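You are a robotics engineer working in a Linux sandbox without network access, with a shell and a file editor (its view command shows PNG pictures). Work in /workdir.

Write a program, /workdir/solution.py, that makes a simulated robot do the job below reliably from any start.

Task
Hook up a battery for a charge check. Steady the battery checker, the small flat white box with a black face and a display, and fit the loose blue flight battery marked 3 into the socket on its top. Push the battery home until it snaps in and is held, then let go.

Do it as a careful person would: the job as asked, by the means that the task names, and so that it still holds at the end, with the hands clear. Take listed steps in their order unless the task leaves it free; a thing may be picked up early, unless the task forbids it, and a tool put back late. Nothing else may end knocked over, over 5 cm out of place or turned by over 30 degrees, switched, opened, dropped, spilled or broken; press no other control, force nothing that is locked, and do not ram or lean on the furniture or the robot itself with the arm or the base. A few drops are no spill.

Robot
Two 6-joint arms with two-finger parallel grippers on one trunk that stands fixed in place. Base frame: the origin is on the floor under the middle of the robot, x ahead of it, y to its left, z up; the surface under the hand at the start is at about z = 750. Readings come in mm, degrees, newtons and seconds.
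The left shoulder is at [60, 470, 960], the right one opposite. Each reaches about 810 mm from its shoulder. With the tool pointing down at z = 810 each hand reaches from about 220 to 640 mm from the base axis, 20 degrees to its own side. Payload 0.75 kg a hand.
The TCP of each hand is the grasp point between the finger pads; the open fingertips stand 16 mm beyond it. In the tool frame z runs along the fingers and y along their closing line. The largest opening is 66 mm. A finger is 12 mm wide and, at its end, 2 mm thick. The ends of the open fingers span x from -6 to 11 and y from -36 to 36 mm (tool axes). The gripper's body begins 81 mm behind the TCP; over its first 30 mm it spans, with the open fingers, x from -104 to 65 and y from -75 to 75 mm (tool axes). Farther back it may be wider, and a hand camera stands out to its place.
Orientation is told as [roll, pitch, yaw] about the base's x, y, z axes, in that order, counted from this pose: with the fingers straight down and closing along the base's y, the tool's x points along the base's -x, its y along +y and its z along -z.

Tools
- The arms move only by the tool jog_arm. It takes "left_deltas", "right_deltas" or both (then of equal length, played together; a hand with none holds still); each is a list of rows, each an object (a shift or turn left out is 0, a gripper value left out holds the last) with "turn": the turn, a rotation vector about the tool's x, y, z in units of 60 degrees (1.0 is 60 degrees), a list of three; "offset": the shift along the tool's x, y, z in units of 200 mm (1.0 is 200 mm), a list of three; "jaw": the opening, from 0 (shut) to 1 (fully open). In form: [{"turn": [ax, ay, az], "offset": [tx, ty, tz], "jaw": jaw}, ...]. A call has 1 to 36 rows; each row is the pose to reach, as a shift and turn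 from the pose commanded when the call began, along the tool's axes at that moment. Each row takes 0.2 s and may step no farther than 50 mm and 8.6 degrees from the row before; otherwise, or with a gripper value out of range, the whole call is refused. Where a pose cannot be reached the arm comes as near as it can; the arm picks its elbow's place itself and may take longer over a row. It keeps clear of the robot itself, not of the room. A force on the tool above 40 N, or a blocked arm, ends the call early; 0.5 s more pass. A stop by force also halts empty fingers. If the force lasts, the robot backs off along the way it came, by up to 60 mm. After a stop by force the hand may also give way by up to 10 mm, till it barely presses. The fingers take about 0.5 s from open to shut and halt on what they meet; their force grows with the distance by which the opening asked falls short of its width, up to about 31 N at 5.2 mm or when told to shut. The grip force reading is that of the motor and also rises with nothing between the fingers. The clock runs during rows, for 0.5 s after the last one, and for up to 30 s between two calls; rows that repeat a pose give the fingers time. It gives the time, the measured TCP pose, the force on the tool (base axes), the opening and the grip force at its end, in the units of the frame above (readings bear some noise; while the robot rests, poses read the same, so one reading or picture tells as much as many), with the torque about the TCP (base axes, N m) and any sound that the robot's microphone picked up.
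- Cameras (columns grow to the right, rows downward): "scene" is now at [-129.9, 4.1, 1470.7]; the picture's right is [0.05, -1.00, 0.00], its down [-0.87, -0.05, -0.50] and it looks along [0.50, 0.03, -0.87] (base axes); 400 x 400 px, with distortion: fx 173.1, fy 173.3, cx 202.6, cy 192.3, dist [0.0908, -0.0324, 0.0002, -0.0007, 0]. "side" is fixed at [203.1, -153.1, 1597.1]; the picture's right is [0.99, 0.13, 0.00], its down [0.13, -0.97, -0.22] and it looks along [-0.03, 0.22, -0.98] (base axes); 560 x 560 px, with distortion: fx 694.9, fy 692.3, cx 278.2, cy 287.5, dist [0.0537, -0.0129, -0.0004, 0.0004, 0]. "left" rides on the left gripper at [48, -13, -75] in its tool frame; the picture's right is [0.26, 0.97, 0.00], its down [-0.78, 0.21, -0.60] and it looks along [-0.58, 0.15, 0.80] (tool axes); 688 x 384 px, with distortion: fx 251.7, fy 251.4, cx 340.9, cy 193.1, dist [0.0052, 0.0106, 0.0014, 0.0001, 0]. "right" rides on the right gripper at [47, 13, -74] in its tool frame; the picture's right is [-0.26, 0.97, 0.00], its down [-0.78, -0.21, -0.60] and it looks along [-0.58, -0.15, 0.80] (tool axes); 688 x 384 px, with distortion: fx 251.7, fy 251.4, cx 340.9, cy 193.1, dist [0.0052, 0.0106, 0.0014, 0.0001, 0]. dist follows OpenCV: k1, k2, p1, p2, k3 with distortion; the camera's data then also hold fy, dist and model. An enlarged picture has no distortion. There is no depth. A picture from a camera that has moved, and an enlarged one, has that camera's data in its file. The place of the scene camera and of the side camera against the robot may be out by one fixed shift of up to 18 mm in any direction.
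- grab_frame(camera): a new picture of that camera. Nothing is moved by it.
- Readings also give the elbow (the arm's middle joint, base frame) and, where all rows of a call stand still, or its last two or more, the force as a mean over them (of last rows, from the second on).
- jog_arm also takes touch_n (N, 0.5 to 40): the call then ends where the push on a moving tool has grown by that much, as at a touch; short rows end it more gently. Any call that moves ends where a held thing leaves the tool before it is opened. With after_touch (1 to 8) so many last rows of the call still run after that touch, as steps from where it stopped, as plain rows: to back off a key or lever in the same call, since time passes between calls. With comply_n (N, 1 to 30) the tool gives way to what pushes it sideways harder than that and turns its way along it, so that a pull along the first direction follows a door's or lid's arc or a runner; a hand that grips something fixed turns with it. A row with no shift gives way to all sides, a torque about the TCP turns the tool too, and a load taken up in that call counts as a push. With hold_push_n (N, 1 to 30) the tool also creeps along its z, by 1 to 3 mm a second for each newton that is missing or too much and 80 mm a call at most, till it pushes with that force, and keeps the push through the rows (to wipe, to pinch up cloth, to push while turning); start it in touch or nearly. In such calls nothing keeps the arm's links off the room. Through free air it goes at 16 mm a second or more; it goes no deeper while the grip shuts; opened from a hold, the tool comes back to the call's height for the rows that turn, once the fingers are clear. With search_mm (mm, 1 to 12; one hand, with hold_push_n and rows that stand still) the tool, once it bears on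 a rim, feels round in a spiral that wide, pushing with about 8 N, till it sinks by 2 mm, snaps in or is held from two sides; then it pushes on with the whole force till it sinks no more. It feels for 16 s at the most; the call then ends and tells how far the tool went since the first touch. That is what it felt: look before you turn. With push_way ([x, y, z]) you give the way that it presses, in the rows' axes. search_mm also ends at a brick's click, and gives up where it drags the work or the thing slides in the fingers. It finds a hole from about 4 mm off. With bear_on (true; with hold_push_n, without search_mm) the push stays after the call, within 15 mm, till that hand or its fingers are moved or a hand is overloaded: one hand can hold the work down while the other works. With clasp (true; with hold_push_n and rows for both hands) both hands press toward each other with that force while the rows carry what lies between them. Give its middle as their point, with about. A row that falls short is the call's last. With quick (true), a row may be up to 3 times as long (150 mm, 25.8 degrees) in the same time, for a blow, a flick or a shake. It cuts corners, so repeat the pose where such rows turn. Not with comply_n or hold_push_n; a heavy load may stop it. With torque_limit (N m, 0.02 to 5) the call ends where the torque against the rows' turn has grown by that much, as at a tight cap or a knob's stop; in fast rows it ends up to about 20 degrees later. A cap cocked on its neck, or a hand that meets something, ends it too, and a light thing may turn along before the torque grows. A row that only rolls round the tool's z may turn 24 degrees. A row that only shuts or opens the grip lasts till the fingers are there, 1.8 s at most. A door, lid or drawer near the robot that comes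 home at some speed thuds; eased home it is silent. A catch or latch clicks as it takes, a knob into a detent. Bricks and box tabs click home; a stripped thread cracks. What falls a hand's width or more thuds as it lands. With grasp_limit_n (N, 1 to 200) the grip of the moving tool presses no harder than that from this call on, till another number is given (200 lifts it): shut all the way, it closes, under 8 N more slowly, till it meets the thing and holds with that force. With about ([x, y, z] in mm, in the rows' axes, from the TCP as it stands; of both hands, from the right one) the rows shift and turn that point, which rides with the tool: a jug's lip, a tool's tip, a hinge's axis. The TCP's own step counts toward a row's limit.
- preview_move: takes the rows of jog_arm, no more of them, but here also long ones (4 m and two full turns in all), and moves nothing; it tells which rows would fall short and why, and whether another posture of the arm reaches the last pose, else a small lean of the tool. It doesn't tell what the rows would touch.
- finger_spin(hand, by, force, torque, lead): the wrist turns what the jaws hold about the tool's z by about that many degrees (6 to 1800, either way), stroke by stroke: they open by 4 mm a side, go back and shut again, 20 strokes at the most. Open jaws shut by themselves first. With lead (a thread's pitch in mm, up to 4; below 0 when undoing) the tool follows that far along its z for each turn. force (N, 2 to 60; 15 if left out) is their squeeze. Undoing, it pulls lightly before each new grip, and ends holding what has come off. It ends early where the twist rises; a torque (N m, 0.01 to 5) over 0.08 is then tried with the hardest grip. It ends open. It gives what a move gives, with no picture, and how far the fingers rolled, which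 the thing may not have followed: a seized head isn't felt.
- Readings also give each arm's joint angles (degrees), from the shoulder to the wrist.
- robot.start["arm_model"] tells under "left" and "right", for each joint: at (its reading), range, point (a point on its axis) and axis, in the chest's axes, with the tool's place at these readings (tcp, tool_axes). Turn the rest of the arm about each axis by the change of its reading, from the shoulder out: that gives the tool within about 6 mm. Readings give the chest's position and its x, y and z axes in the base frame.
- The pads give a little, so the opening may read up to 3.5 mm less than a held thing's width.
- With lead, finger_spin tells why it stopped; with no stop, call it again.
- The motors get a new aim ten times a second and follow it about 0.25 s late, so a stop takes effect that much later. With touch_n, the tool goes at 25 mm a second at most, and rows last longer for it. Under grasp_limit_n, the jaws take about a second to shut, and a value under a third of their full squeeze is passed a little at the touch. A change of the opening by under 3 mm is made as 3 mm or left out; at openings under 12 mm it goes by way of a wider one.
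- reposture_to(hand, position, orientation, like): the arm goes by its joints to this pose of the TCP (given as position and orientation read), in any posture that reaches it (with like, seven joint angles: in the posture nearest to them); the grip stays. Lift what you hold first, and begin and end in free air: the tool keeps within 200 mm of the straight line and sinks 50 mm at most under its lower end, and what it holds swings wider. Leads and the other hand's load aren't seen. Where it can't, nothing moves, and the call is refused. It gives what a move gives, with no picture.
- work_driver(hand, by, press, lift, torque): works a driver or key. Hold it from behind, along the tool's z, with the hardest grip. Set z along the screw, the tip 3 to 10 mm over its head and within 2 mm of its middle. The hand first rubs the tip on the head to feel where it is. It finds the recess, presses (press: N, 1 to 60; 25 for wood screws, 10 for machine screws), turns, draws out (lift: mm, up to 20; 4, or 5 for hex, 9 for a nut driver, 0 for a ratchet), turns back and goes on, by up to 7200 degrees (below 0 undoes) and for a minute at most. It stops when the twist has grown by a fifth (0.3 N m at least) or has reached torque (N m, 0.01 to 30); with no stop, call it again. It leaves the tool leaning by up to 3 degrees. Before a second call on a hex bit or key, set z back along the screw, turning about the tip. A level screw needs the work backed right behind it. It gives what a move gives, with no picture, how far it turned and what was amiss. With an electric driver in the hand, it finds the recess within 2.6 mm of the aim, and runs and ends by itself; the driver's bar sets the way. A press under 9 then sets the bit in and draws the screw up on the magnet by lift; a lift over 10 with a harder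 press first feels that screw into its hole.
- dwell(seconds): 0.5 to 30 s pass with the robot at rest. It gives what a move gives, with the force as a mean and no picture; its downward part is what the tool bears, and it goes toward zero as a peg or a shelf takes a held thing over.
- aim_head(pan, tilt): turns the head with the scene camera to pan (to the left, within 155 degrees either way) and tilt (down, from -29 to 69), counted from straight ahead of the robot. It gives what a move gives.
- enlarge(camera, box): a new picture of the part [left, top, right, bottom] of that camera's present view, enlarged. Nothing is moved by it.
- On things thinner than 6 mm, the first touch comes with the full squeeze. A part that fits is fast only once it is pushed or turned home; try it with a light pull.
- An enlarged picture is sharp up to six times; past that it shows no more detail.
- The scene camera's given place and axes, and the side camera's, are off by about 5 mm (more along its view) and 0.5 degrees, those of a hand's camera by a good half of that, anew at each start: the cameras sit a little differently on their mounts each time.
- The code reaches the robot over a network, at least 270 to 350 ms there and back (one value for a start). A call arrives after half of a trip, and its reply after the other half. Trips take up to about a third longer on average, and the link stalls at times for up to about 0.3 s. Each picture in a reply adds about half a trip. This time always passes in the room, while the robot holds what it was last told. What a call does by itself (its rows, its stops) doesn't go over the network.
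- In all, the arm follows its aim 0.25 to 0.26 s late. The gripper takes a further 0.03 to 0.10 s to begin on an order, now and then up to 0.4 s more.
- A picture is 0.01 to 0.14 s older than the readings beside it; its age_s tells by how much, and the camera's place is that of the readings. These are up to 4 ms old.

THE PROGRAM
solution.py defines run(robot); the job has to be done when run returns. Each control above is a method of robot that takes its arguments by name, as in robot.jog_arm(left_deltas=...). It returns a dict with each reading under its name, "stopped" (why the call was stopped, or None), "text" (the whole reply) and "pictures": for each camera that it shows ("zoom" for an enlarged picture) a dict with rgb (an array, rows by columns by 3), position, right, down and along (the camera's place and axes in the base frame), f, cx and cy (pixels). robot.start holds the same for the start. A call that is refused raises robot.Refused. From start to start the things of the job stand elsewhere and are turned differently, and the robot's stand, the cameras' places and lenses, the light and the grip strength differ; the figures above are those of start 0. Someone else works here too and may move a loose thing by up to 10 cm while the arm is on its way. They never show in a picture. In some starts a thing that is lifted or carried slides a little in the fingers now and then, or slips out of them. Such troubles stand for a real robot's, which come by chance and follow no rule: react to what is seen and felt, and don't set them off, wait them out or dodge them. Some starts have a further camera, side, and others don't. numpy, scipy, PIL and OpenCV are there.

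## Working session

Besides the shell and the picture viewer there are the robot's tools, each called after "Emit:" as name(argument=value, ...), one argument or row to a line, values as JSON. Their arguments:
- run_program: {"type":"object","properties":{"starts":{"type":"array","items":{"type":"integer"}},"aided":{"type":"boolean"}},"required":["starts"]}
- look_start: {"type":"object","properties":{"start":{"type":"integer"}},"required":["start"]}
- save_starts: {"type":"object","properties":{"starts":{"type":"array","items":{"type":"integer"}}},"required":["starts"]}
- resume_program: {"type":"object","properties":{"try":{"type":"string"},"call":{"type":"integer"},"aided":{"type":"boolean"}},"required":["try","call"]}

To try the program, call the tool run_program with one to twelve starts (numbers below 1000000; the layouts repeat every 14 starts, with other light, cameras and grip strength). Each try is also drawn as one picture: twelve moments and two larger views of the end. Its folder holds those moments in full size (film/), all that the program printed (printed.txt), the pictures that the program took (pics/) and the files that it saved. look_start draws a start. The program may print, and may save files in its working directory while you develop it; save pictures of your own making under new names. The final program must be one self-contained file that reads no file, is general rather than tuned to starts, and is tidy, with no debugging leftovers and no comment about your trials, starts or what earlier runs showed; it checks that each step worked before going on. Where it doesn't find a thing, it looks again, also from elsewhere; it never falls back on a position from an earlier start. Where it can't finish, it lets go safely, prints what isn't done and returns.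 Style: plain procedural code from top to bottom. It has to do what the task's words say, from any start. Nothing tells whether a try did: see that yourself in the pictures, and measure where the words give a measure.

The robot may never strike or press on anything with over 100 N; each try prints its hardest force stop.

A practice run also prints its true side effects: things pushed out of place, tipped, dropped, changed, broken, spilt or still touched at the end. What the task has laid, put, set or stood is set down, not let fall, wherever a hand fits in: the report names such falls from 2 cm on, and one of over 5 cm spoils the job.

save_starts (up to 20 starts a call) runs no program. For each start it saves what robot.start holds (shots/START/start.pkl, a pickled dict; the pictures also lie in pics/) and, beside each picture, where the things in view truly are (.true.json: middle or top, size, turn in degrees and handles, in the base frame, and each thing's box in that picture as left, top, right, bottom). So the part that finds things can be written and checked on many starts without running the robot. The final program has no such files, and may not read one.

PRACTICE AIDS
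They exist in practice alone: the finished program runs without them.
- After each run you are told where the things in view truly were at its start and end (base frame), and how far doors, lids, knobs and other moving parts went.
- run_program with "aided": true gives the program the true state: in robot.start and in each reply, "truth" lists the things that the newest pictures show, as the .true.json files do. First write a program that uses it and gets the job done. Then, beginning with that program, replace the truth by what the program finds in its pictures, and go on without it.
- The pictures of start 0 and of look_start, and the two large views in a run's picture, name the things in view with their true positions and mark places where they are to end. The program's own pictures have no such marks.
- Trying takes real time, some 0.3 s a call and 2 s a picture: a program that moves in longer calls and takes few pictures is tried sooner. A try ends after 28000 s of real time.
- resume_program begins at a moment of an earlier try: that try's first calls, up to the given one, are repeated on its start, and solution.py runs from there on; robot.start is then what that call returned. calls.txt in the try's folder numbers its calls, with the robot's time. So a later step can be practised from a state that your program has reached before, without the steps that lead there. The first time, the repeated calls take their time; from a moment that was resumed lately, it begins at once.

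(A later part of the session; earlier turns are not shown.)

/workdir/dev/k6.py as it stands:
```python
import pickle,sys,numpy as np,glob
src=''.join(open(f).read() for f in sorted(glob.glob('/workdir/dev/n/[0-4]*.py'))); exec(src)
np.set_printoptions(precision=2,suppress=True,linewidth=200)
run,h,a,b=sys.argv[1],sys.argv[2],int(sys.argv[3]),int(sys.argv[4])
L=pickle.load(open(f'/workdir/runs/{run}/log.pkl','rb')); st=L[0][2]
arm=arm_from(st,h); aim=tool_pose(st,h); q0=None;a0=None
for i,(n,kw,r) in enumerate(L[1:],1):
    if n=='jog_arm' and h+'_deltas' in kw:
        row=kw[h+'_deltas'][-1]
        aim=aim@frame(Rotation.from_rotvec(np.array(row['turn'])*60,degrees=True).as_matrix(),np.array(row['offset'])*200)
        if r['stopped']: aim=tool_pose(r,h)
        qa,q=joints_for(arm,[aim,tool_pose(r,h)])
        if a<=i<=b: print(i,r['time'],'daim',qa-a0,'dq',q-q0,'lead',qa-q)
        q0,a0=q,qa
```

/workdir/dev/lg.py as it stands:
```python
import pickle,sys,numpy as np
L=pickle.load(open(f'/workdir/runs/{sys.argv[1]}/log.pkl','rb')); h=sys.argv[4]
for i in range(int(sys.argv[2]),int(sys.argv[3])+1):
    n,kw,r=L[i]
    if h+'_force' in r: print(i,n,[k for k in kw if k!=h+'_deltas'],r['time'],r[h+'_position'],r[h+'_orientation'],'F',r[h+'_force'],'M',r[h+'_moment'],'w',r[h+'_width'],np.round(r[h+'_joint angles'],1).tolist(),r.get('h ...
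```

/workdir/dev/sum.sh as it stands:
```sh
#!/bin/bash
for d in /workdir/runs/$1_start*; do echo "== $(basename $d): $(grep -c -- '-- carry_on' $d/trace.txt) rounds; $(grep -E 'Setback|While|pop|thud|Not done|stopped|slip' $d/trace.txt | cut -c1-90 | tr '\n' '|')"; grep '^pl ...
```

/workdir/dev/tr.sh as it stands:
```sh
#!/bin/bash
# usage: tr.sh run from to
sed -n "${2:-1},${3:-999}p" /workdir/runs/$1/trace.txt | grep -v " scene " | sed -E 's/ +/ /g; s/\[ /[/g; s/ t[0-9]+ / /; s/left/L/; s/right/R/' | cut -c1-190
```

Emit:
run_program(
  starts=[11,12,13,15,19,20,23,28],
)

```text
start 11: the program ran to its end; ended at 201 s after 98 calls; force stops 0; side effects: none; picture: runs/024_start11/film.png
truly, at the start (base frame, mm): battery checker middle [370.0, -35.0, 764.0], turned 158.0 degrees; bench scale tare button middle [474.0, -205.0, 769.0], slid to -0.0 (shut 0.0, open 2.0); number 3 flight battery middle [300.0, 50.0, 754.0], turned -90.0 degrees; white remote elevator stick middle [515.0, 180.0, 803.0], turned to 0.0 degrees (shut 0.0, open 22.0); white remote right steering trim button middle [496.0, 179.0, 786.0], slid to -0.0 (shut 0.0, open 1.0); white remote left steering trim button middle [495.0, 193.0, 786.0], slid to -0.0 (shut 0.0, open 1.0); white remote flight mode switch middle [490.0, 225.0, 787.0], slid to 4.0 (shut 0.0, open 8.0); bench scale middle [560.0, -150.0, 759.0], turned -90.0 degrees; white remote nose-up trim button middle [503.0, 203.0, 786.0], slid to -0.0 (shut 0.0, open 1.0); white remote aileron gimbal middle [515.0, 180.0, 786.0], turned to 0.0 degrees (shut -22.0, open 22.0); white remote throttle stick middle [502.0, 269.0, 802.0], turned to -0.0 degrees (shut 0.0, open 32.0); white remote power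 button middle [508.0, 226.0, 786.0], slid to -0.0 (shut 0.0, open 1.0); white remote nose-down trim button middle [516.0, 206.0, 786.0], slid to -0.0 (shut 0.0, open 1.0); remote control middle [488.0, 224.0, 768.0], turned -85.0 degrees; white remote rudder gimbal middle [508.0, 269.0, 786.0], turned to 0.0 degrees (shut -22.0, open 22.0); balsa sheet middle [540.0, -380.0, 753.0], turned -96.0 degrees
truly, at the end (base frame, mm): battery checker middle [413.0, 43.0, 764.0], turned 156.0 degrees; white remote throttle stick middle [502.0, 269.0, 802.0], turned to -0.0 degrees (shut 0.0, open 32.0); white remote flight mode switch middle [490.0, 225.0, 787.0], slid to 4.0 (shut 0.0, open 8.0); white remote rudder gimbal middle [508.0, 269.0, 786.0], turned to 0.0 degrees (shut -22.0, open 22.0); bench scale tare button middle [474.0, -205.0, 769.0], slid to -0.0 (shut 0.0, open 2.0); remote control middle [488.0, 224.0, 768.0], turned -85.0 degrees; white remote power button middle [508.0, 226.0, 786.0], slid to -0.0 (shut 0.0, open 1.0); white remote elevator stick middle [515.0, 180.0, 803.0], turned to 0.0 degrees (shut 0.0, open 22.0); white remote aileron gimbal middle [515.0, 180.0, 786.0], turned to 0.0 degrees (shut -22.0, open 22.0); number 3 flight battery middle [388.0, 56.0, 775.0], turned 156.0 degrees; balsa sheet middle [540.0, -380.0, 753.0], turned -96.0 degrees; bench scale middle [560.0, -150.0, 759.0], turned -90.0 degrees; plywood doubler middle [475.0, -580.0, 751.0], turned -79.0 degrees; instruction leaflet middle [558.0, 544.0, 750.0], its own corners [[458.0, 614.0, 750.0], [458.0, 474.0, 750.0], [658.0, 474.0, 750.0], [658.0, 614.0, 750.0]], 100% lying open; port propeller middle [613.0, 516.0, 795.0], turned to 0.0 degrees (shut 0.0, open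 360.0); spare wing panel middle [695.0, -380.0, 754.0], turned -90.0 degrees
truly, parts that move: bench scale tare button slides from 0 (shut) to 2 (open) mm: -0 at the start, -0 to -0 on the way, -0 at the end; white remote elevator stick turns from 0 (shut) to 22 (open) degrees: 0 at the start, 0 to 0 on the way, 0 at the end; white remote right steering trim button slides from 0 (shut) to 1 (open) mm: -0 at the start, -0 to -0 on the way, -0 at the end; white remote left steering trim button slides from 0 (shut) to 1 (open) mm: -0 at the start, -0 to -0 on the way, -0 at the end; white remote flight mode switch slides from 0 (shut) to 8 (open) mm: 4 at the start, 4 to 4 on the way, 4 at the end; white remote nose-up trim button slides from 0 (shut) to 1 (open) mm: -0 at the start, -0 to -0 on the way, -0 at the end; white remote aileron gimbal turns from -22 (shut) to 22 (open) degrees: 0 at the start, 0 to 0 on the way, 0 at the end; white remote throttle stick turns from 0 (shut) to 32 (open) degrees: -0 at the start, -0 to -0 on the way, -0 at the end
Setback: the right camera does not find the checker where it was
The battery is home and held, and the display shows its charge.
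cpu 13

start 12: the program ran to its end; ended at 149 s after 79 calls; force stops 0; side effects: none; picture: runs/024_start12/film.png
truly, at the start (base frame, mm): battery checker middle [299.0, -69.0, 764.0], turned 161.0 degrees; white remote elevator stick middle [515.0, 280.0, 803.0], turned to 0.0 degrees (shut 0.0, open 22.0); white remote right steering trim button middle [496.0, 279.0, 786.0], slid to -0.0 (shut 0.0, open 1.0); white remote left steering trim button middle [495.0, 293.0, 786.0], slid to -0.0 (shut 0.0, open 1.0); white remote flight mode switch middle [490.0, 325.0, 787.0], slid to 4.0 (shut 0.0, open 8.0); white remote aileron gimbal middle [515.0, 280.0, 786.0], turned to 0.0 degrees (shut -22.0, open 22.0); white remote power button middle [508.0, 326.0, 786.0], slid to -0.0 (shut 0.0, open 1.0); white remote throttle stick middle [502.0, 369.0, 802.0], turned to -0.0 degrees (shut 0.0, open 32.0); remote control middle [488.0, 324.0, 768.0], turned -85.0 degrees; number 3 flight battery middle [300.0, 150.0, 754.0], turned -90.0 degrees; white remote rudder gimbal middle [508.0, 369.0, 786.0], turned to 0.0 degrees (shut -22.0, open 22.0); bench scale tare button middle [474.0, -105.0, 769.0], slid to -0.0 (shut 0.0, open 2.0); bench scale middle [560.0, -50.0, 759.0], turned -90.0 degrees; starboard sport plane propeller middle [717.0, 228.0, 796.0], turned to -0.0 degrees (shut 0.0, open 360.0); balsa sheet middle [540.0, -280.0, 753.0], turned -96.0 degrees; port sport plane propeller middle [711.0, 100.0, 796.0], turned to -0.0 degrees (shut 0.0, open 360.0)
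truly, at the end (base frame, mm): battery checker middle [300.0, -71.0, 764.0], turned 162.0 degrees; white remote flight mode switch middle [490.0, 325.0, 787.0], slid to 4.0 (shut 0.0, open 8.0); white remote left steering trim button middle [495.0, 293.0, 786.0], slid to -0.0 (shut 0.0, open 1.0); white remote elevator stick middle [515.0, 280.0, 803.0], turned to 0.0 degrees (shut 0.0, open 22.0); white remote throttle stick middle [502.0, 369.0, 802.0], turned to -0.0 degrees (shut 0.0, open 32.0); remote control middle [488.0, 324.0, 768.0], turned -85.0 degrees; white remote power button middle [508.0, 326.0, 786.0], slid to -0.0 (shut 0.0, open 1.0); white remote aileron gimbal middle [515.0, 280.0, 786.0], turned to 0.0 degrees (shut -22.0, open 22.0); white remote rudder gimbal middle [508.0, 369.0, 786.0], turned to 0.0 degrees (shut -22.0, open 22.0); balsa sheet middle [540.0, -280.0, 753.0], turned -96.0 degrees; number 3 flight battery middle [274.0, -60.0, 775.0], turned 161.0 degrees; bench scale tare button middle [474.0, -105.0, 769.0], slid to -0.0 (shut 0.0, open 2.0); plywood doubler middle [475.0, -480.0, 751.0], turned -79.0 degrees; bench scale middle [560.0, -50.0, 759.0], turned -90.0 degrees; sanding block middle [620.0, -450.0, 765.0], turned -10.0 degrees; foam offcut middle [474.0, -584.0, 753.0], turned -70.0 degrees
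truly, parts that move: white remote elevator stick turns from 0 (shut) to 22 (open) degrees: 0 at the start, 0 to 0 on the way, 0 at the end; white remote right steering trim button slides from 0 (shut) to 1 (open) mm: -0 at the start, -0 to -0 on the way, -0 at the end; white remote left steering trim button slides from 0 (shut) to 1 (open) mm: -0 at the start, -0 to -0 on the way, -0 at the end; white remote flight mode switch slides from 0 (shut) to 8 (open) mm: 4 at the start, 4 to 4 on the way, 4 at the end; white remote aileron gimbal turns from -22 (shut) to 22 (open) degrees: 0 at the start, 0 to 0 on the way, 0 at the end; white remote power button slides from 0 (shut) to 1 (open) mm: -0 at the start, -0 to -0 on the way, -0 at the end; white remote throttle stick turns from 0 (shut) to 32 (open) degrees: -0 at the start, -0 to -0 on the way, -0 at the end; white remote rudder gimbal turns from -22 (shut) to 22 (open) degrees: 0 at the start, 0 to 0 on the way, 0 at the end
The battery is home and held, and the display shows its charge.
cpu 11

start 13: the program ran to its end; ended at 147 s after 79 calls; force stops 0; side effects: none; picture: runs/024_start13/film.png
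truly, at the start (base frame, mm): battery checker middle [272.0, -91.0, 764.0], turned 132.0 degrees; number 3 flight battery middle [350.0, 100.0, 754.0], turned -90.0 degrees; white remote elevator stick middle [565.0, 230.0, 803.0], turned to 0.0 degrees (shut 0.0, open 22.0); white remote aileron gimbal middle [565.0, 230.0, 786.0], turned to 0.0 degrees (shut -22.0, open 22.0); white remote flight mode switch middle [540.0, 275.0, 787.0], slid to 4.0 (shut 0.0, open 8.0); white remote power button middle [558.0, 276.0, 786.0], slid to -0.0 (shut 0.0, open 1.0); remote control middle [538.0, 274.0, 768.0], turned -85.0 degrees; white remote throttle stick middle [552.0, 319.0, 802.0], turned to -0.0 degrees (shut 0.0, open 32.0); white remote rudder gimbal middle [558.0, 319.0, 786.0], turned to 0.0 degrees (shut -22.0, open 22.0); bench scale tare button middle [524.0, -155.0, 769.0], slid to -0.0 (shut 0.0, open 2.0); bench scale middle [610.0, -100.0, 759.0], turned -90.0 degrees; starboard sport plane propeller middle [767.0, 178.0, 796.0], turned to -0.0 degrees (shut 0.0, open 360.0); port sport plane propeller middle [761.0, 50.0, 796.0], turned to -0.0 degrees (shut 0.0, open 360.0); balsa sheet middle [590.0, -330.0, 753.0], turned -96.0 degrees
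truly, at the end (base frame, mm): battery checker middle [273.0, -91.0, 764.0], turned 132.0 degrees; white remote flight mode switch middle [540.0, 275.0, 787.0], slid to 4.0 (shut 0.0, open 8.0); white remote throttle stick middle [552.0, 319.0, 802.0], turned to -0.0 degrees (shut 0.0, open 32.0); remote control middle [538.0, 274.0, 768.0], turned -85.0 degrees; white remote power button middle [558.0, 276.0, 786.0], slid to -0.0 (shut 0.0, open 1.0); number 3 flight battery middle [256.0, -68.0, 775.0], turned 132.0 degrees; white remote elevator stick middle [565.0, 230.0, 803.0], turned to 0.0 degrees (shut 0.0, open 22.0); white remote rudder gimbal middle [558.0, 319.0, 786.0], turned to 0.0 degrees (shut -22.0, open 22.0); white remote aileron gimbal middle [565.0, 230.0, 786.0], turned to 0.0 degrees (shut -22.0, open 22.0); bench scale tare button middle [524.0, -155.0, 769.0], slid to -0.0 (shut 0.0, open 2.0); balsa sheet middle [590.0, -330.0, 753.0], turned -96.0 degrees; plywood doubler middle [525.0, -530.0, 751.0], turned -79.0 degrees; bench scale middle [610.0, -100.0, 759.0], turned -90.0 degrees; foam offcut middle [524.0, -634.0, 753.0], turned -70.0 degrees; sanding block middle [670.0, -500.0, 765.0], turned -10.0 degrees; spare wing panel middle [745.0, -330.0, 754.0], turned -90.0 degrees
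truly, parts that move: white remote elevator stick turns from 0 (shut) to 22 (open) degrees: 0 at the start, 0 to 0 on the way, 0 at the end; white remote aileron gimbal turns from -22 (shut) to 22 (open) degrees: 0 at the start, 0 to 0 on the way, 0 at the end; white remote flight mode switch slides from 0 (shut) to 8 (open) mm: 4 at the start, 4 to 4 on the way, 4 at the end; white remote power button slides from 0 (shut) to 1 (open) mm: -0 at the start, -0 to -0 on the way, -0 at the end; white remote throttle stick turns from 0 (shut) to 32 (open) degrees: -0 at the start, -0 to -0 on the way, -0 at the end; white remote rudder gimbal turns from -22 (shut) to 22 (open) degrees: 0 at the start, 0 to 0 on the way, 0 at the end; bench scale tare button slides from 0 (shut) to 2 (open) mm: -0 at the start, -0 to -0 on the way, -0 at the end; starboard sport plane propeller turns from 0 (shut) to 360 (open) degrees: -0 at the start, -0 to -0 on the way, -0 at the end
The battery is home and held, and the display shows its charge.
cpu 8

start 15: the program ran to its end; ended at 151 s after 79 calls; force stops 0; side effects: none; picture: runs/024_start15/film.png
truly, at the start (base frame, mm): battery checker middle [314.0, 24.0, 764.0], turned 177.0 degrees; white remote throttle stick middle [452.0, 369.0, 802.0], turned to -0.0 degrees (shut 0.0, open 32.0); white remote left turning trim button middle [438.0, 371.0, 786.0], slid to -0.0 (shut 0.0, open 1.0); white remote right turning trim button middle [439.0, 358.0, 786.0], slid to -0.0 (shut 0.0, open 1.0); white remote light button middle [449.0, 349.0, 786.0], slid to -0.0 (shut 0.0, open 1.0); white remote rudder gimbal middle [458.0, 369.0, 786.0], turned to 0.0 degrees (shut -22.0, open 22.0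); white remote flight mode switch middle [440.0, 325.0, 787.0], slid to 4.0 (shut 0.0, open 8.0); white remote rate button middle [462.0, 348.0, 786.0], slid to -0.0 (shut 0.0, open 1.0); white remote power button middle [458.0, 326.0, 786.0], slid to -0.0 (shut 0.0, open 1.0); white remote nose-up trim button middle [453.0, 303.0, 786.0], slid to -0.0 (shut 0.0, open 1.0); white remote elevator stick middle [465.0, 280.0, 803.0], turned to 0.0 degrees (shut 0.0, open 22.0); white remote left steering trim button middle [445.0, 293.0, 786.0], slid to -0.0 (shut 0.0, open 1.0); white remote nose-down trim button middle [466.0, 306.0, 786.0], slid to -0.0 (shut 0.0, open 1.0); remote control middle [438.0, 324.0, 768.0], turned -85.0 degrees; white remote right steering trim button middle [446.0, 279.0, 786.0], slid to -0.0 (shut 0.0, open 1.0); white remote aileron gimbal middle [465.0, 280.0, 786.0], turned to 0.0 degrees (shut -22.0, open 22.0)
truly, at the end (base frame, mm): battery checker middle [315.0, 23.0, 764.0], turned 177.0 degrees; white remote left steering trim button middle [445.0, 293.0, 786.0], slid to -0.0 (shut 0.0, open 1.0); white remote right steering trim button middle [446.0, 279.0, 786.0], slid to -0.0 (shut 0.0, open 1.0); white remote elevator stick middle [465.0, 280.0, 803.0], turned to 0.0 degrees (shut 0.0, open 22.0); white remote flight mode switch middle [440.0, 325.0, 787.0], slid to 4.0 (shut 0.0, open 8.0); white remote nose-up trim button middle [453.0, 303.0, 786.0], slid to -0.0 (shut 0.0, open 1.0); white remote right turning trim button middle [439.0, 358.0, 786.0], slid to -0.0 (shut 0.0, open 1.0); white remote aileron gimbal middle [465.0, 280.0, 786.0], turned to 0.0 degrees (shut -22.0, open 22.0); white remote power button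 middle [458.0, 326.0, 786.0], slid to -0.0 (shut 0.0, open 1.0); white remote throttle stick middle [452.0, 369.0, 802.0], turned to -0.0 degrees (shut 0.0, open 32.0); white remote light button middle [449.0, 349.0, 786.0], slid to -0.0 (shut 0.0, open 1.0); white remote nose-down trim button middle [466.0, 306.0, 786.0], slid to -0.0 (shut 0.0, open 1.0); white remote left turning trim button middle [438.0, 371.0, 786.0], slid to -0.0 (shut 0.0, open 1.0); remote control middle [438.0, 324.0, 768.0], turned -85.0 degrees; white remote rate button middle [462.0, 348.0, 786.0], slid to -0.0 (shut 0.0, open 1.0); white remote rudder gimbal middle [458.0, 369.0, 786.0], turned to 0.0 degrees (shut -22.0, open 22.0)
truly, parts that move: white remote throttle stick turns from 0 (shut) to 32 (open) degrees: -0 at the start, -0 to -0 on the way, -0 at the end; white remote left turning trim button slides from 0 (shut) to 1 (open) mm: -0 at the start, -0 to -0 on the way, -0 at the end; white remote right turning trim button slides from 0 (shut) to 1 (open) mm: -0 at the start, -0 to -0 on the way, -0 at the end; white remote light button slides from 0 (shut) to 1 (open) mm: -0 at the start, -0 to -0 on the way, -0 at the end; white remote rudder gimbal turns from -22 (shut) to 22 (open) degrees: 0 at the start, 0 to 0 on the way, 0 at the end; white remote flight mode switch slides from 0 (shut) to 8 (open) mm: 4 at the start, 4 to 4 on the way, 4 at the end; white remote rate button slides from 0 (shut) to 1 (open) mm: -0 at the start, -0 to -0 on the way, -0 at the end; white remote power button slides from 0 (shut) to 1 (open) mm: -0 at the start, -0 to -0 on the way, -0 at the end
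The battery is home and held, and the display shows its charge.
cpu 9

start 19: the program ran to its end; ended at 391 s after 224 calls; force stops 0; side effects: none; picture: runs/024_start19/film.png
truly, at the start (base frame, mm): battery checker middle [277.0, -29.0, 764.0], turned -74.0 degrees; white remote throttle stick middle [502.0, 269.0, 802.0], turned to -0.0 degrees (shut 0.0, open 32.0); white remote flight mode switch middle [490.0, 225.0, 787.0], slid to 4.0 (shut 0.0, open 8.0); white remote elevator stick middle [515.0, 180.0, 803.0], turned to 0.0 degrees (shut 0.0, open 22.0); white remote right turning trim button middle [489.0, 258.0, 786.0], slid to -0.0 (shut 0.0, open 1.0); white remote light button middle [499.0, 249.0, 786.0], slid to -0.0 (shut 0.0, open 1.0); white remote power button middle [508.0, 226.0, 786.0], slid to -0.0 (shut 0.0, open 1.0); white remote aileron gimbal middle [515.0, 180.0, 786.0], turned to 0.0 degrees (shut -22.0, open 22.0); white remote rudder gimbal middle [508.0, 269.0, 786.0], turned to 0.0 degrees (shut -22.0, open 22.0); remote control middle [488.0, 224.0, 768.0], turned -85.0 degrees; bench scale tare button middle [474.0, -205.0, 769.0], slid to -0.0 (shut 0.0, open 2.0); number 3 flight battery middle [300.0, 50.0, 754.0], turned -90.0 degrees; bench scale middle [560.0, -150.0, 759.0], turned -90.0 degrees; starboard sport plane propeller middle [717.0, 128.0, 796.0], turned to -0.0 degrees (shut 0.0, open 360.0); balsa sheet middle [540.0, -380.0, 753.0], turned -96.0 degrees; balsa offcut middle [689.0, -94.0, 753.0], turned -98.0 degrees
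truly, at the end (base frame, mm): battery checker middle [280.0, -36.0, 764.0], turned -72.0 degrees; white remote throttle stick middle [502.0, 269.0, 802.0], turned to -0.0 degrees (shut 0.0, open 32.0); white remote right turning trim button middle [489.0, 258.0, 786.0], slid to -0.0 (shut 0.0, open 1.0); white remote flight mode switch middle [490.0, 225.0, 787.0], slid to 4.0 (shut 0.0, open 8.0); white remote light button middle [499.0, 249.0, 786.0], slid to -0.0 (shut 0.0, open 1.0); bench scale tare button middle [474.0, -205.0, 769.0], slid to -0.0 (shut 0.0, open 2.0); white remote rudder gimbal middle [508.0, 269.0, 786.0], turned to 0.0 degrees (shut -22.0, open 22.0); remote control middle [488.0, 224.0, 768.0], turned -85.0 degrees; white remote power button middle [508.0, 226.0, 786.0], slid to -0.0 (shut 0.0, open 1.0); white remote elevator stick middle [515.0, 180.0, 803.0], turned to 0.0 degrees (shut 0.0, open 22.0); white remote aileron gimbal middle [515.0, 180.0, 786.0], turned to 0.0 degrees (shut -22.0, open 22.0); number 3 flight battery middle [286.0, -63.0, 775.0], turned -72.0 degrees; balsa sheet middle [540.0, -380.0, 753.0], turned -96.0 degrees; bench scale middle [560.0, -150.0, 759.0], turned -90.0 degrees; plywood doubler middle [475.0, -580.0, 751.0], turned -79.0 degrees; instruction leaflet middle [558.0, 544.0, 750.0], its own corners [[458.0, 614.0, 750.0], [458.0, 474.0, 750.0], [658.0, 474.0, 750.0], [658.0, 614.0, 750.0]], 100% lying open
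truly, parts that move: white remote throttle stick turns from 0 (shut) to 32 (open) degrees: -0 at the start, -0 to -0 on the way, -0 at the end; white remote flight mode switch slides from 0 (shut) to 8 (open) mm: 4 at the start, 4 to 4 on the way, 4 at the end; white remote elevator stick turns from 0 (shut) to 22 (open) degrees: 0 at the start, 0 to 0 on the way, 0 at the end; white remote right turning trim button slides from 0 (shut) to 1 (open) mm: -0 at the start, -0 to -0 on the way, -0 at the end; white remote light button slides from 0 (shut) to 1 (open) mm: -0 at the start, -0 to -0 on the way, -0 at the end; white remote power button slides from 0 (shut) to 1 (open) mm: -0 at the start, -0 to -0 on the way, -0 at the end; white remote aileron gimbal turns from -22 (shut) to 22 (open) degrees: 0 at the start, 0 to 0 on the way, 0 at the end; white remote rudder gimbal turns from -22 (shut) to 22 (open) degrees: 0 at the start, 0 to 0 on the way, 0 at the end
Setback: the right arm was held up (stopped in row 19 (right hand): the held thing left the tool; t
The battery is home and held, and the display shows its charge.
cpu 24

start 20: the program ran to its end; ended at 137 s after 72 calls; force stops 0; side effects: none; picture: runs/024_start20/film.png
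truly, at the start (base frame, mm): battery checker middle [285.0, -45.0, 764.0], turned -21.0 degrees; number 3 flight battery middle [300.0, 100.0, 754.0], turned -90.0 degrees; bench scale tare button middle [474.0, -155.0, 769.0], slid to -0.0 (shut 0.0, open 2.0); white remote elevator stick middle [515.0, 230.0, 803.0], turned to 0.0 degrees (shut 0.0, open 22.0); white remote aileron gimbal middle [515.0, 230.0, 786.0], turned to 0.0 degrees (shut -22.0, open 22.0); white remote flight mode switch middle [490.0, 275.0, 787.0], slid to 4.0 (shut 0.0, open 8.0); bench scale middle [560.0, -100.0, 759.0], turned -90.0 degrees; white remote power button middle [508.0, 276.0, 786.0], slid to -0.0 (shut 0.0, open 1.0); remote control middle [488.0, 274.0, 768.0], turned -85.0 degrees; white remote throttle stick middle [502.0, 319.0, 802.0], turned to -0.0 degrees (shut 0.0, open 32.0); white remote rudder gimbal middle [508.0, 319.0, 786.0], turned to 0.0 degrees (shut -22.0, open 22.0); balsa sheet middle [540.0, -330.0, 753.0], turned -96.0 degrees; balsa offcut middle [689.0, -44.0, 753.0], turned -98.0 degrees; port sport plane propeller middle [711.0, 50.0, 796.0], turned to -0.0 degrees (shut 0.0, open 360.0)
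truly, at the end (base frame, mm): battery checker middle [287.0, -44.0, 764.0], turned -22.0 degrees; white remote flight mode switch middle [490.0, 275.0, 787.0], slid to 4.0 (shut 0.0, open 8.0); white remote throttle stick middle [502.0, 319.0, 802.0], turned to -0.0 degrees (shut 0.0, open 32.0); remote control middle [488.0, 274.0, 768.0], turned -85.0 degrees; white remote power button middle [508.0, 276.0, 786.0], slid to -0.0 (shut 0.0, open 1.0); white remote elevator stick middle [515.0, 230.0, 803.0], turned to 0.0 degrees (shut 0.0, open 22.0); white remote rudder gimbal middle [508.0, 319.0, 786.0], turned to 0.0 degrees (shut -22.0, open 22.0); white remote aileron gimbal middle [515.0, 230.0, 786.0], turned to 0.0 degrees (shut -22.0, open 22.0); bench scale tare button middle [474.0, -155.0, 769.0], slid to -0.0 (shut 0.0, open 2.0); number 3 flight battery middle [312.0, -57.0, 775.0], turned -21.0 degrees; balsa sheet middle [540.0, -330.0, 753.0], turned -96.0 degrees; plywood doubler middle [475.0, -530.0, 751.0], turned -79.0 degrees; bench scale middle [560.0, -100.0, 759.0], turned -90.0 degrees; spare wing panel middle [695.0, -330.0, 754.0], turned -90.0 degrees; sanding block middle [620.0, -500.0, 765.0], turned -10.0 degrees; foam offcut middle [474.0, -634.0, 753.0], turned -70.0 degrees
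truly, parts that move: bench scale tare button slides from 0 (shut) to 2 (open) mm: -0 at the start, -0 to -0 on the way, -0 at the end; white remote elevator stick turns from 0 (shut) to 22 (open) degrees: 0 at the start, 0 to 0 on the way, 0 at the end; white remote aileron gimbal turns from -22 (shut) to 22 (open) degrees: 0 at the start, 0 to 0 on the way, 0 at the end; white remote flight mode switch slides from 0 (shut) to 8 (open) mm: 4 at the start, 4 to 4 on the way, 4 at the end; white remote power button slides from 0 (shut) to 1 (open) mm: -0 at the start, -0 to -0 on the way, -0 at the end; white remote throttle stick turns from 0 (shut) to 32 (open) degrees: -0 at the start, -0 to -0 on the way, -0 at the end; white remote rudder gimbal turns from -22 (shut) to 22 (open) degrees: 0 at the start, 0 to 0 on the way, 0 at the end; port sport plane propeller turns from 0 (shut) to 360 (open) degrees: -0 at the start, -0 to -0 on the way, -0 at the end
The battery is home and held, and the display shows its charge.
cpu 8

start 23: the program ran to its end; ended at 176 s after 95 calls; force stops 0; side effects: none; picture: runs/024_start23/film.png
truly, at the start (base frame, mm): battery checker middle [367.0, -2.0, 764.0], turned 56.0 degrees; bench scale tare button middle [474.0, -155.0, 769.0], slid to -0.0 (shut 0.0, open 2.0); white remote throttle stick middle [502.0, 319.0, 802.0], turned to -0.0 degrees (shut 0.0, open 32.0); white remote elevator stick middle [515.0, 230.0, 803.0], turned to 0.0 degrees (shut 0.0, open 22.0); white remote flight mode switch middle [490.0, 276.0, 787.0], slid to 4.0 (shut 0.0, open 8.0); number 3 flight battery middle [300.0, 100.0, 754.0], turned -90.0 degrees; white remote power button middle [508.0,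 276.0, 786.0], slid to -0.0 (shut 0.0, open 1.0); white remote aileron gimbal middle [515.0, 230.0, 786.0], turned to 0.0 degrees (shut -22.0, open 22.0); remote control middle [488.0, 274.0, 768.0], turned -85.0 degrees; bench scale middle [560.0, -100.0, 759.0], turned -90.0 degrees; balsa sheet middle [540.0, -330.0, 753.0], turned -96.0 degrees; balsa offcut middle [689.0, -44.0, 753.0], turned -98.0 degrees; starboard sport plane propeller middle [717.0, 178.0, 796.0], turned to -0.0 degrees (shut 0.0, open 360.0); port sport plane propeller middle [711.0, 50.0, 796.0], turned to -0.0 degrees (shut 0.0, open 360.0); port propeller middle [613.0, 566.0, 795.0], turned to 0.0 degrees (shut 0.0, open 360.0); charger mode switch middle [764.0, 309.0, 788.0], slid to 0.0 (shut 0.0, open 12.0)
truly, at the end (base frame, mm): battery checker middle [368.0, -3.0, 764.0], turned 55.0 degrees; white remote flight mode switch middle [490.0, 276.0, 787.0], slid to 4.0 (shut 0.0, open 8.0); white remote throttle stick middle [502.0, 319.0, 802.0], turned to -0.0 degrees (shut 0.0, open 32.0); remote control middle [488.0, 274.0, 768.0], turned -85.0 degrees; white remote power button middle [508.0, 276.0, 786.0], slid to -0.0 (shut 0.0, open 1.0); white remote elevator stick middle [515.0, 230.0, 803.0], turned to 0.0 degrees (shut 0.0, open 22.0); white remote aileron gimbal middle [515.0, 230.0, 786.0], turned to 0.0 degrees (shut -22.0, open 22.0); bench scale tare button middle [474.0, -155.0, 769.0], slid to -0.0 (shut 0.0, open 2.0); balsa sheet middle [540.0, -330.0, 753.0], turned -96.0 degrees; number 3 flight battery middle [385.0, 19.0, 775.0], turned 56.0 degrees; bench scale middle [560.0, -100.0, 759.0], turned -90.0 degrees; plywood doubler middle [475.0, -530.0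, 751.0], turned -79.0 degrees; spare wing panel middle [695.0, -330.0, 754.0], turned -90.0 degrees; sanding block middle [620.0, -500.0, 765.0], turned -10.0 degrees; foam offcut middle [475.0, -634.0, 753.0], turned -70.0 degrees; starboard sport plane propeller middle [717.0, 178.0, 796.0], turned to -0.0 degrees (shut 0.0, open 360.0)
truly, parts that move: bench scale tare button slides from 0 (shut) to 2 (open) mm: -0 at the start, -0 to -0 on the way, -0 at the end; white remote throttle stick turns from 0 (shut) to 32 (open) degrees: -0 at the start, -0 to -0 on the way, -0 at the end; white remote elevator stick turns from 0 (shut) to 22 (open) degrees: 0 at the start, 0 to 0 on the way, 0 at the end; white remote flight mode switch slides from 0 (shut) to 8 (open) mm: 4 at the start, 4 to 4 on the way, 4 at the end; white remote power button slides from 0 (shut) to 1 (open) mm: -0 at the start, -0 to -0 on the way, -0 at the end; white remote aileron gimbal turns from -22 (shut) to 22 (open) degrees: 0 at the start, 0 to 0 on the way, 0 at the end; starboard sport plane propeller turns from 0 (shut) to 360 (open) degrees: -0 at the start, -0 to -0 on the way, -0 at the end; port sport plane propeller turns from 0 (shut) to 360 (open) degrees: -0 at the start, -0 to -0 on the way, -0 at the end
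The battery is home and held, and the display shows its charge.
cpu 9

start 28: the program ran to its end; ended at 147 s after 78 calls; force stops 0; side effects: none; picture: runs/024_start28/film.png
truly, at the start (base frame, mm): battery checker middle [250.0, -112.0, 764.0], turned 119.0 degrees; number 3 flight battery middle [300.0, 100.0, 754.0], turned -90.0 degrees; white remote right steering trim button middle [496.0, 230.0, 786.0], slid to -0.0 (shut 0.0, open 1.0); white remote elevator stick middle [515.0, 230.0, 803.0], turned to 0.0 degrees (shut 0.0, open 22.0); white remote left steering trim button middle [495.0, 243.0, 786.0], slid to -0.0 (shut 0.0, open 1.0); white remote aileron gimbal middle [515.0, 230.0, 786.0], turned to 0.0 degrees (shut -22.0, open 22.0); white remote nose-up trim button middle [503.0, 254.0, 786.0], slid to -0.0 (shut 0.0, open 1.0); white remote flight mode switch middle [490.0, 276.0, 787.0], slid to 4.0 (shut 0.0, open 8.0); white remote nose-down trim button middle [516.0, 256.0, 786.0], slid to -0.0 (shut 0.0, open 1.0); bench scale tare button middle [474.0, -155.0, 769.0], slid to -0.0 (shut 0.0, open 2.0); white remote power button middle [508.0, 276.0, 786.0], slid to -0.0 (shut 0.0, open 1.0); remote control middle [488.0, 274.0, 768.0], turned -85.0 degrees; white remote throttle stick middle [502.0, 319.0, 802.0], turned to -0.0 degrees (shut 0.0, open 32.0); white remote rudder gimbal middle [508.0, 320.0, 786.0], turned to 0.0 degrees (shut -22.0, open 22.0); bench scale middle [560.0, -100.0, 759.0], turned -90.0 degrees; balsa sheet middle [540.0, -330.0, 753.0], turned -96.0 degrees
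truly, at the end (base frame, mm): battery checker middle [253.0, -110.0, 764.0], turned 121.0 degrees; white remote flight mode switch middle [490.0, 276.0, 787.0], slid to 4.0 (shut 0.0, open 8.0); white remote throttle stick middle [502.0, 319.0, 802.0], turned to -0.0 degrees (shut 0.0, open 32.0); remote control middle [488.0, 274.0, 768.0], turned -85.0 degrees; white remote power button middle [508.0, 276.0, 786.0], slid to -0.0 (shut 0.0, open 1.0); white remote elevator stick middle [515.0, 230.0, 803.0], turned to 0.0 degrees (shut 0.0, open 22.0); white remote rudder gimbal middle [508.0, 320.0, 786.0], turned to 0.0 degrees (shut -22.0, open 22.0); white remote aileron gimbal middle [515.0, 230.0, 786.0], turned to 0.0 degrees (shut -22.0, open 22.0); bench scale tare button middle [474.0, -155.0, 769.0], slid to -0.0 (shut 0.0, open 2.0); number 3 flight battery middle [240.0, -85.0, 775.0], turned 120.0 degrees; balsa sheet middle [540.0, -330.0, 753.0], turned -96.0 degrees; plywood doubler middle [475.0, -530.0, 751.0], turned -79.0 degrees; bench scale middle [560.0, -100.0, 759.0], turned -90.0 degrees; spare wing panel middle [695.0, -330.0, 754.0], turned -90.0 degrees; sanding block middle [620.0, -500.0, 765.0], turned -10.0 degrees; foam offcut middle [475.0, -634.0, 753.0], turned -70.0 degrees
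truly, parts that move: white remote right steering trim button slides from 0 (shut) to 1 (open) mm: -0 at the start, -0 to -0 on the way, -0 at the end; white remote elevator stick turns from 0 (shut) to 22 (open) degrees: 0 at the start, 0 to 0 on the way, 0 at the end; white remote left steering trim button slides from 0 (shut) to 1 (open) mm: -0 at the start, -0 to -0 on the way, -0 at the end; white remote aileron gimbal turns from -22 (shut) to 22 (open) degrees: 0 at the start, 0 to 0 on the way, 0 at the end; white remote nose-up trim button slides from 0 (shut) to 1 (open) mm: -0 at the start, -0 to -0 on the way, -0 at the end; white remote flight mode switch slides from 0 (shut) to 8 (open) mm: 4 at the start, 4 to 4 on the way, 4 at the end; white remote nose-down trim button slides from 0 (shut) to 1 (open) mm: -0 at the start, -0 to -0 on the way, -0 at the end; bench scale tare button slides from 0 (shut) to 2 (open) mm: -0 at the start, -0 to -0 on the way, -0 at the end
The battery is home and held, and the display shows its charge.
cpu 8
```

```bash
cd /workdir && dev/sum.sh 024
```

```text
== 024_start11: 2 rounds; Setback: the right camera does not find the checker where it was|
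plan left (-90, 12) 36 22 True [-36.2  3|plan left (-90, 12) 28 22 True [-45.4  2|depth left -0.2 depth right -5.5 
== 024_start12: 1 rounds; 
plan left (-90, 12) 39 22 True [-38.3  3|depth left -1.6 depth right -7.3 
== 024_start13: 1 rounds; 
plan left (-90, 0) 27 23 True [-47.9  26|depth left -3.1 depth right -5.7 
== 024_start15: 1 rounds; 
plan left (-90, 12) 38 22 True [-36.2  3|depth left -1.3 depth right -0.7 
== 024_start19: 4 rounds;    ! 107 ['stopped in row 19 (right hand): the held thing left the tool; the commanded pos|Setback: the right arm was held up (stopped in row 19 (right hand): the held thing left th|
plan right (-90, 0) 31 23 False [-46.3  |plan right (-90, 0) 31 23 False [-46.3  |plan right (-90, 0) 31 23 True [-46.3  2|plan right (-90, 0) 30 22 True [-40.3  3|depth left 5.1 depth right -0.8 depth left -2.1 depth right 0.2 depth left 1.8 
== 024_start20: 1 rounds; 
plan left (-90, -12) 13 27 True [ -9.2 -|depth left -3.2 depth right -1.2 
== 024_start23: 1 rounds; 
plan left (-90, 0) 27 23 True [-47.9  26|depth left 0.9 depth right 3.7 
== 024_start28: 1 rounds; 
plan left (-90, 0) 29 23 True [-49.5  22|depth left 2.8 depth right -5.7 
```

```bash
cd /workdir && sed -E 's/ +/ /g; s/\[ /[/g; s/ t[0-9]+ / /; s/left/L/; s/right/R/' runs/024_start19/trace.txt | cut -c1-150 | awk '/-- carry_on/{n++} n>=1 && (/^--|!|Setback|letgo|touch|plan/ || (n>=2 && /scene/))' | head -70; python3 dev/lg.py 024_start19 105 112 right | cut -c1-150; cat runs/024_start19/calls.txt | sed -n 106,110p | cut -c1-200
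```

```text
-- carry_on c0
plan R (-90, 0) 31 23 False [-46.3 29.7 31.7] [146.4 -33.4 5.4]
-- grasp c5 L (0, 0)
touch L [8.5 4.8 3.3 0.4 -1.9 -4.2 -4.2 -4.3] Fz [4 5 5 4 5 6 11 15]
-- raise_to_carry c26
-- draw_back c30
-- raise_to_carry c31
-- carry_on c33
9 c34 scene C0.91 [281.3 -35.5 750.5] [0.3 -0.1 -73.5]
10 c35 scene C0.85 [281.7 -35.5 749.7] [0.4 -0.1 -73.4]
plan R (-90, 0) 31 23 False [-46.3 29.7 31.7] [146.4 -33.4 5.4]
-- set_down c36
touch L [6.8 5.3 0.8 -0.3 -2.1 -5.1 -7.5 -7.6 -8. -8.3] Fz [5 5 5 5 4 4 6 8 9 12]
letgo [0.5 -1. 0.3] [0.9 -0.3 -1. ] [0.8 1.1 4.2] [2.1 -1.7 12.9] [1.1 -0.6 33.7]
-- draw_back c54
-- carry_on c56
12 c57 scene C0.91 [281.3 -35.5 750.5] [0.3 -0.1 -73.5]
13 c58 scene C0.85 [281.6 -35.5 749.8] [0.4 -0.1 -73.4]
14 c59 scene B0.69 [388.2 -5.2 750.2] [0. -0. -5.8]
15 c60 scene B0.68 [388. -5.7 750.2] [0. -0. -5.7]
plan R (-90, 0) 31 23 True [-46.3 29.7 31.7] [146.4 -33.4 5.4]
-- grasp c60 R (-90, 0)
touch R [11.6 9. 5. 2.5 2.2 0.3 0.2] Fz [5 5 5 6 5 7 9]
-- raise_to_carry c86
-- steady c91 L
touch L [9.1 6.7 6.1 6.3 5.8 5.6] Fz [6 7 6 8 12 13]
-- bring_over c105
 ! 107 ['stopped in row 19 (R hand): the held thing L the tool; the commanded pose is now the measured one']
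Setback: the R arm was held up (stopped in row 19 (right hand): the held thing L the tool; the commanded pose is now the measured one)
-- draw_back c107
-- carry_on c118
28 c119 scene C0.91 [281.3 -35.5 750.5] [0.3 -0.1 -73.5]
29 c120 scene C0.85 [281.8 -35.5 749.6] [0.4 -0.1 -73.4]
30 c122 scene B0.54 [288.8 -131.3 750.1] [0. 0. -139.8]
31 c123 scene B0.51 [289.2 -131.3 750.1] [0. 0. -139.5]
plan R (-90, 0) 30 22 True [-40.3 34.4 31.5] [-138.1 -21.1 -113.1]
-- grasp c123 R (-90, 0)
touch R [7.5 5.2 3. 0.5 -1. -1. -1. ] Fz [6 6 5 5 11 14 21]
-- raise_to_carry c147
-- steady c153 L
touch L [73.7 71. 68.6 66.8 64.2 61.6 59.1 57.6 54.9 51.8 49.9 47.2 45.2 42.1 39.8 36.2 34.6 32.1 29.4 25.7 24.3 21.8 19.4 15.9 13.4 10.5 8.1 5.8 3.2 
-- bring_over c193
-- lay c195
-- push_home c202
 ! 206 ['heard: snap']
letgo [0.2 -0.5 -0.6] [-0.8 2.3 -0.5] [-1.3 -0.8 4.7] [-1.1 2. 11.8] [-1.4 2.1 34.5]
-- draw_back c213
106 jog_arm [] 187.0 [304.7, -175.3, 829.4] [0.4, -2.6, 27.2] F [-7.0, -10.0, 1.1] M [0.13, 0.0, -0.09] w 18.9 [50.6, 18.0, 0.0, 113.4, -0.9, 46.1, 23
107 jog_arm [] 192.0 [270.5, -96.3, 822.7] [-1.7, 0.8, 138.6] F [-0.1, -3.2, 0.5] M [0.11, 0.0, -0.06] w 0.0 [61.1, 25.9, 0.0, 101.3, -1.5, 51.3, -76.
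108 jog_arm [] 193.3 [270.3, -96.8, 822.8] [-1.6, 0.8, 138.6] F [-1.4, -1.9, -2.3] M [0.42, -0.18, -0.01] w 0.0 [61.1, 25.9, 0.0, 101.3, -1.5, 51.5, -
109 jog_arm [] 195.7 [269.8, -96.8, 837.3] [-1.9, 0.6, 138.7] F [2.2, 4.3, -7.8] M [0.3, -0.1, -0.02] w 0.0 [61.2, 24.0, 0.0, 101.1, -1.3, 53.1, -76.8
110 jog_arm [] 201.4 [330.8, -277.7, 925.9] [0.3, 0.8, 0.3] F [11.0, 8.5, -3.0] M [0.2, -0.37, 0.03] w 0.0 [35.0, 1.0, 0.0, 115.3, 0.8, 64.1, 34.2] 
111 jog_arm [] 202.4 [330.4, -278.1, 925.9] [0.3, 0.8, 0.2] F [11.7, 8.7, -2.7] M [0.18, -0.37, 0.11] w 0.0 [34.9, 1.0, 0.0, 115.4, 0.8, 64.2, 34.3] 
112 reposture_to ['hand', 'like', 'position', 'orientation'] 203.5 [329.8, -278.2, 925.2] [0.3, 0.9, 0.2] F [0.4, -0.8, 4.2] M [0.05, 0.02, 0.01] w 0.
106 187.0 s jog_arm
107 192.0 s jog_arm
108 193.3 s jog_arm
109 195.7 s jog_arm
110 201.4 s jog_arm
```

```bash
cd /workdir && dev/tr.sh 024_start19 | sed -n '/steady c91/,/bring_over c105/p;/steady c153/,/lay c195/p' | cut -c1-330; python3 dev/k6.py 024_start19 left 154 160;  python3 dev/k6.py 024_start19 left 92 100
```

```text
-- steady c91 L
24 c93 L C0.76 [270.8 -25.2 749. ] [-3.7 2.2 -70.3] tip [-28.5 25.7 88.3]
25 c95 L C0.87 [272.7 -26.6 748.1] [-4.5 2.4 -70.3] tip [-36.8 18.4 54.4]
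26 c98 L C0.79 [273.4 -27.2 747.9] [-4.8 2.6 -70.4] tip [-35.2 20. 40.1]
touch L [9.1 6.7 6.1 6.3 5.8 5.6] Fz [6 7 6 8 12 13]
27 c105 L C0.86 [273.8 -27.5 748.5] [-4.9 2.8 -70.6] tip [-28.7 22.2 28.7]
depth L -2.1
-- bring_over c105
-- steady c153 L
39 c155 L C0.86 [273.6 -24.2 756.4] [-3.7 2.4 -70.7] tip [-30.7 24.6 97.1]
40 c156 L C0.87 [273.7 -23.9 756.5] [-3.7 2.6 -70.7] tip [-30.8 24.6 96.8]
41 c157 L C0.87 [273.6 -24. 756.4] [-3.8 2.6 -70.7] tip [-30.9 24.6 96.9]
touch L [73.7 71. 68.6 66.8 64.2 61.6 59.1 57.6 54.9 51.8 49.9 47.2 45.2 42.1 39.8 36.2 34.6 32.1 29.4 25.7 24.3 21.8 19.4 15.9 13.4 10.5 8.1 5.8 3.2 1. -0.8 -2.5 -2.9 -3.1 -3.3] Fz [4 4 4 5
42 c193 L C0.88 [280.5 -28.3 756.6] [-3.8 2.3 -70.9] tip [-26.8 24.6 18.9]
depth L 1.8
-- bring_over c193
43 c195 R C0.97 B0.83 C [273.5 -17.5 751.6] -75.0 rel [-1.9 -37.2 20.6] [-4.5 -1.5 1.3] tip [-2.5 -41. 20.9] F [12.8 -10.6 1.8]
-- lay c195
154 282.6 daim [-11.09 -33.61 -19.4  -60.29 -12.23  27.44] dq [-11.06 -31.81 -18.68 -58.81 -11.79  26.39] lead [-0.29 -2.01 -0.06 -0.25 -0.28  0.65]
158 285.7 daim [ 0.   -0.3   0.04 -0.23 -0.17  0.37] dq [-0.04 -0.26 -0.16 -0.27 -0.18  0.41] lead [-0.24 -2.05  0.14 -0.21 -0.26  0.62]
159 286.9 daim [-0.   -0.31  0.03 -0.23 -0.17  0.37] dq [-0.04 -0.37 -0.05 -0.26 -0.25  0.29] lead [-0.21 -1.98  0.22 -0.18 -0.18  0.7 ]
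160 288.2 daim [-0.   -0.31  0.03 -0.23 -0.16  0.37] dq [-0.06 -0.3   0.   -0.21 -0.26  0.36] lead [-0.14 -1.99  0.25 -0.2  -0.08  0.71]
92 163.0 daim [-11.43 -32.51 -17.57 -60.87 -13.32 -71.71] dq [-11.4  -31.91 -17.84 -59.85 -12.93 -72.24] lead [-0.13 -0.42  0.02 -0.99 -0.19  0.41]
94 167.1 daim [ 0.27 -3.6   3.75 -6.57 -2.2   3.13] dq [ 0.05 -3.52  3.16 -6.97 -2.06  3.34] lead [ 0.09 -0.5   0.6  -0.59 -0.33  0.19]
96 170.0 daim [ 0.36 -2.84 -1.72 -0.81  0.83  1.36] dq [ 0.36 -2.82 -0.85 -0.98  0.16  1.7 ] lead [ 0.08 -0.52 -0.26 -0.42  0.34 -0.14]
97 172.0 daim [-0.21  0.   -0.57  0.22  0.41 -0.34] dq [-0.06  0.05 -0.52 -0.11  0.39 -0.31] lead [-0.07 -0.56 -0.32 -0.08  0.36 -0.17]
99 174.7 daim [ 0.22 -1.49 -0.79 -0.39  0.07  0.72] dq [ 0.03 -1.27 -0.62 -0.07  0.1   0.54] lead [ 0.13 -0.78 -0.49 -0.41  0.32  0.02]
100 175.9 daim [ 0.   -0.36 -0.07 -0.22 -0.1   0.35] dq [-0.03 -0.33 -0.08 -0.11 -0.09  0.17] lead [ 0.15 -0.8  -0.48 -0.52  0.31  0.2 ]
```

```bash
cd /workdir && python3 dev/lg.py 024_start19 104 117 left | cut -c1-110; python3 dev/k6.py 024_start19 left 103 117 | cut -c1-10,95-200; python3 dev/k6.py 024_start19 right 105 127 | sed 's/daim.*lead/lead/'
```

```text
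104 jog_arm [] 180.8 [291.8, 20.7, 784.6] [39.3, 31.3, 118.3] F [-8.8, 7.0, 13.2] M [0.07, -0.12, 0.08] w 0.0 
106 jog_arm ['right_deltas'] 187.0 [292.7, 20.2, 784.9] [39.3, 31.4, 118.4] F [-5.5, 4.3, 11.6] M [0.02, -0.05
107 jog_arm ['right_deltas'] 192.0 [293.1, 19.8, 785.0] [39.4, 31.5, 118.5] F [-0.9, 0.7, 0.8] M [0.13, -0.23,
108 jog_arm ['right_deltas'] 193.3 [293.2, 19.7, 785.1] [39.4, 31.5, 118.5] F [-0.8, -1.0, 0.5] M [0.1, -0.13,
109 jog_arm ['right_deltas'] 195.7 [293.3, 19.4, 785.0] [39.4, 31.5, 118.5] F [-0.8, 0.5, 0.3] M [0.04, -0.07,
110 jog_arm ['right_deltas'] 201.4 [293.3, 19.5, 785.0] [39.4, 31.5, 118.5] F [-1.2, -0.2, -0.3] M [0.02, -0.0
111 jog_arm ['right_deltas'] 202.4 [293.3, 19.5, 785.0] [39.4, 31.5, 118.5] F [-0.2, -0.4, -0.5] M [-0.01, -0.
112 reposture_to ['hand', 'like', 'position', 'orientation'] 203.5 [293.3, 19.5, 785.0] [39.4, 31.5, 118.5] F 
113 jog_arm [] 205.1 [293.6, 19.2, 786.5] [39.7, 31.2, 118.7] F [-4.1, 1.9, -7.4] M [0.03, -0.28, 0.3] w 0.0 [
114 jog_arm [] 207.6 [296.0, 15.6, 812.6] [39.8, 32.4, 118.7] F [2.5, -5.3, -9.3] M [0.01, -0.25, 0.3] w 0.0 [
115 jog_arm [] 209.8 [295.9, 15.6, 811.5] [39.5, 32.9, 118.7] F [3.0, -1.9, 4.7] M [0.05, 0.14, -0.24] w 0.0 [
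116 jog_arm [] 212.6 [294.9, 18.8, 841.7] [39.3, 31.7, 118.6] F [6.6, -8.4, -8.9] M [-0.05, -0.24, 0.28] w 0.0
117 jog_arm [] 214.7 [295.9, 17.3, 843.7] [39.3, 32.0, 118.6] F [-3.2, 5.0, -0.1] M [0.13, -0.11, 0.0] w 0.0 [
103 179.6 lead [ 0.1  -1.2   0.03 -0.06  0.04  0.21]
104 180.8 lead [ 0.09 -1.31  0.33 -0.11 -0.11  0.46]
113 205.1 lead [-0.05  0.23  0.33 -0.21 -0.28  0.5 ]
114 207.6 lead [-0.07  0.47  0.98 -0.35 -0.35  0.62]
115 209.8 lead [-0.01 -1.9   0.84  0.15 -0.44  0.15]
116 212.6 lead [-0.06  0.32  0.76 -0.01  0.02  0.28]
117 214.7 lead [-0.04 -1.16  0.09 -0.21  0.13  0.48]
106 187.0 lead [ 0.14 -0.75 -0.34 -0.27  0.05 -0.27]
107 192.0 lead [0. 0. 0. 0. 0. 0.]
108 193.3 lead [ 0.02  0.18 -0.13 -0.02  0.21  0.03]
109 195.7 lead [ 0.02  1.16 -0.38 -0.22  0.33 -0.04]
110 201.4 lead [ 0.18  0.99  0.34 -0.78  0.16  0.82]
111 202.4 lead [ 0.19  0.89  0.22 -0.78  0.18  0.74]
124 232.5 lead [ 0.28  0.82 -0.28 -1.14  0.13  0.73]
126 235.8 lead [ 0.22  0.79  0.54 -1.45 -0.35  1.52]
127 237.8 lead [ 0.19  2.17 -0.09 -1.39  0.03  1.41]
```

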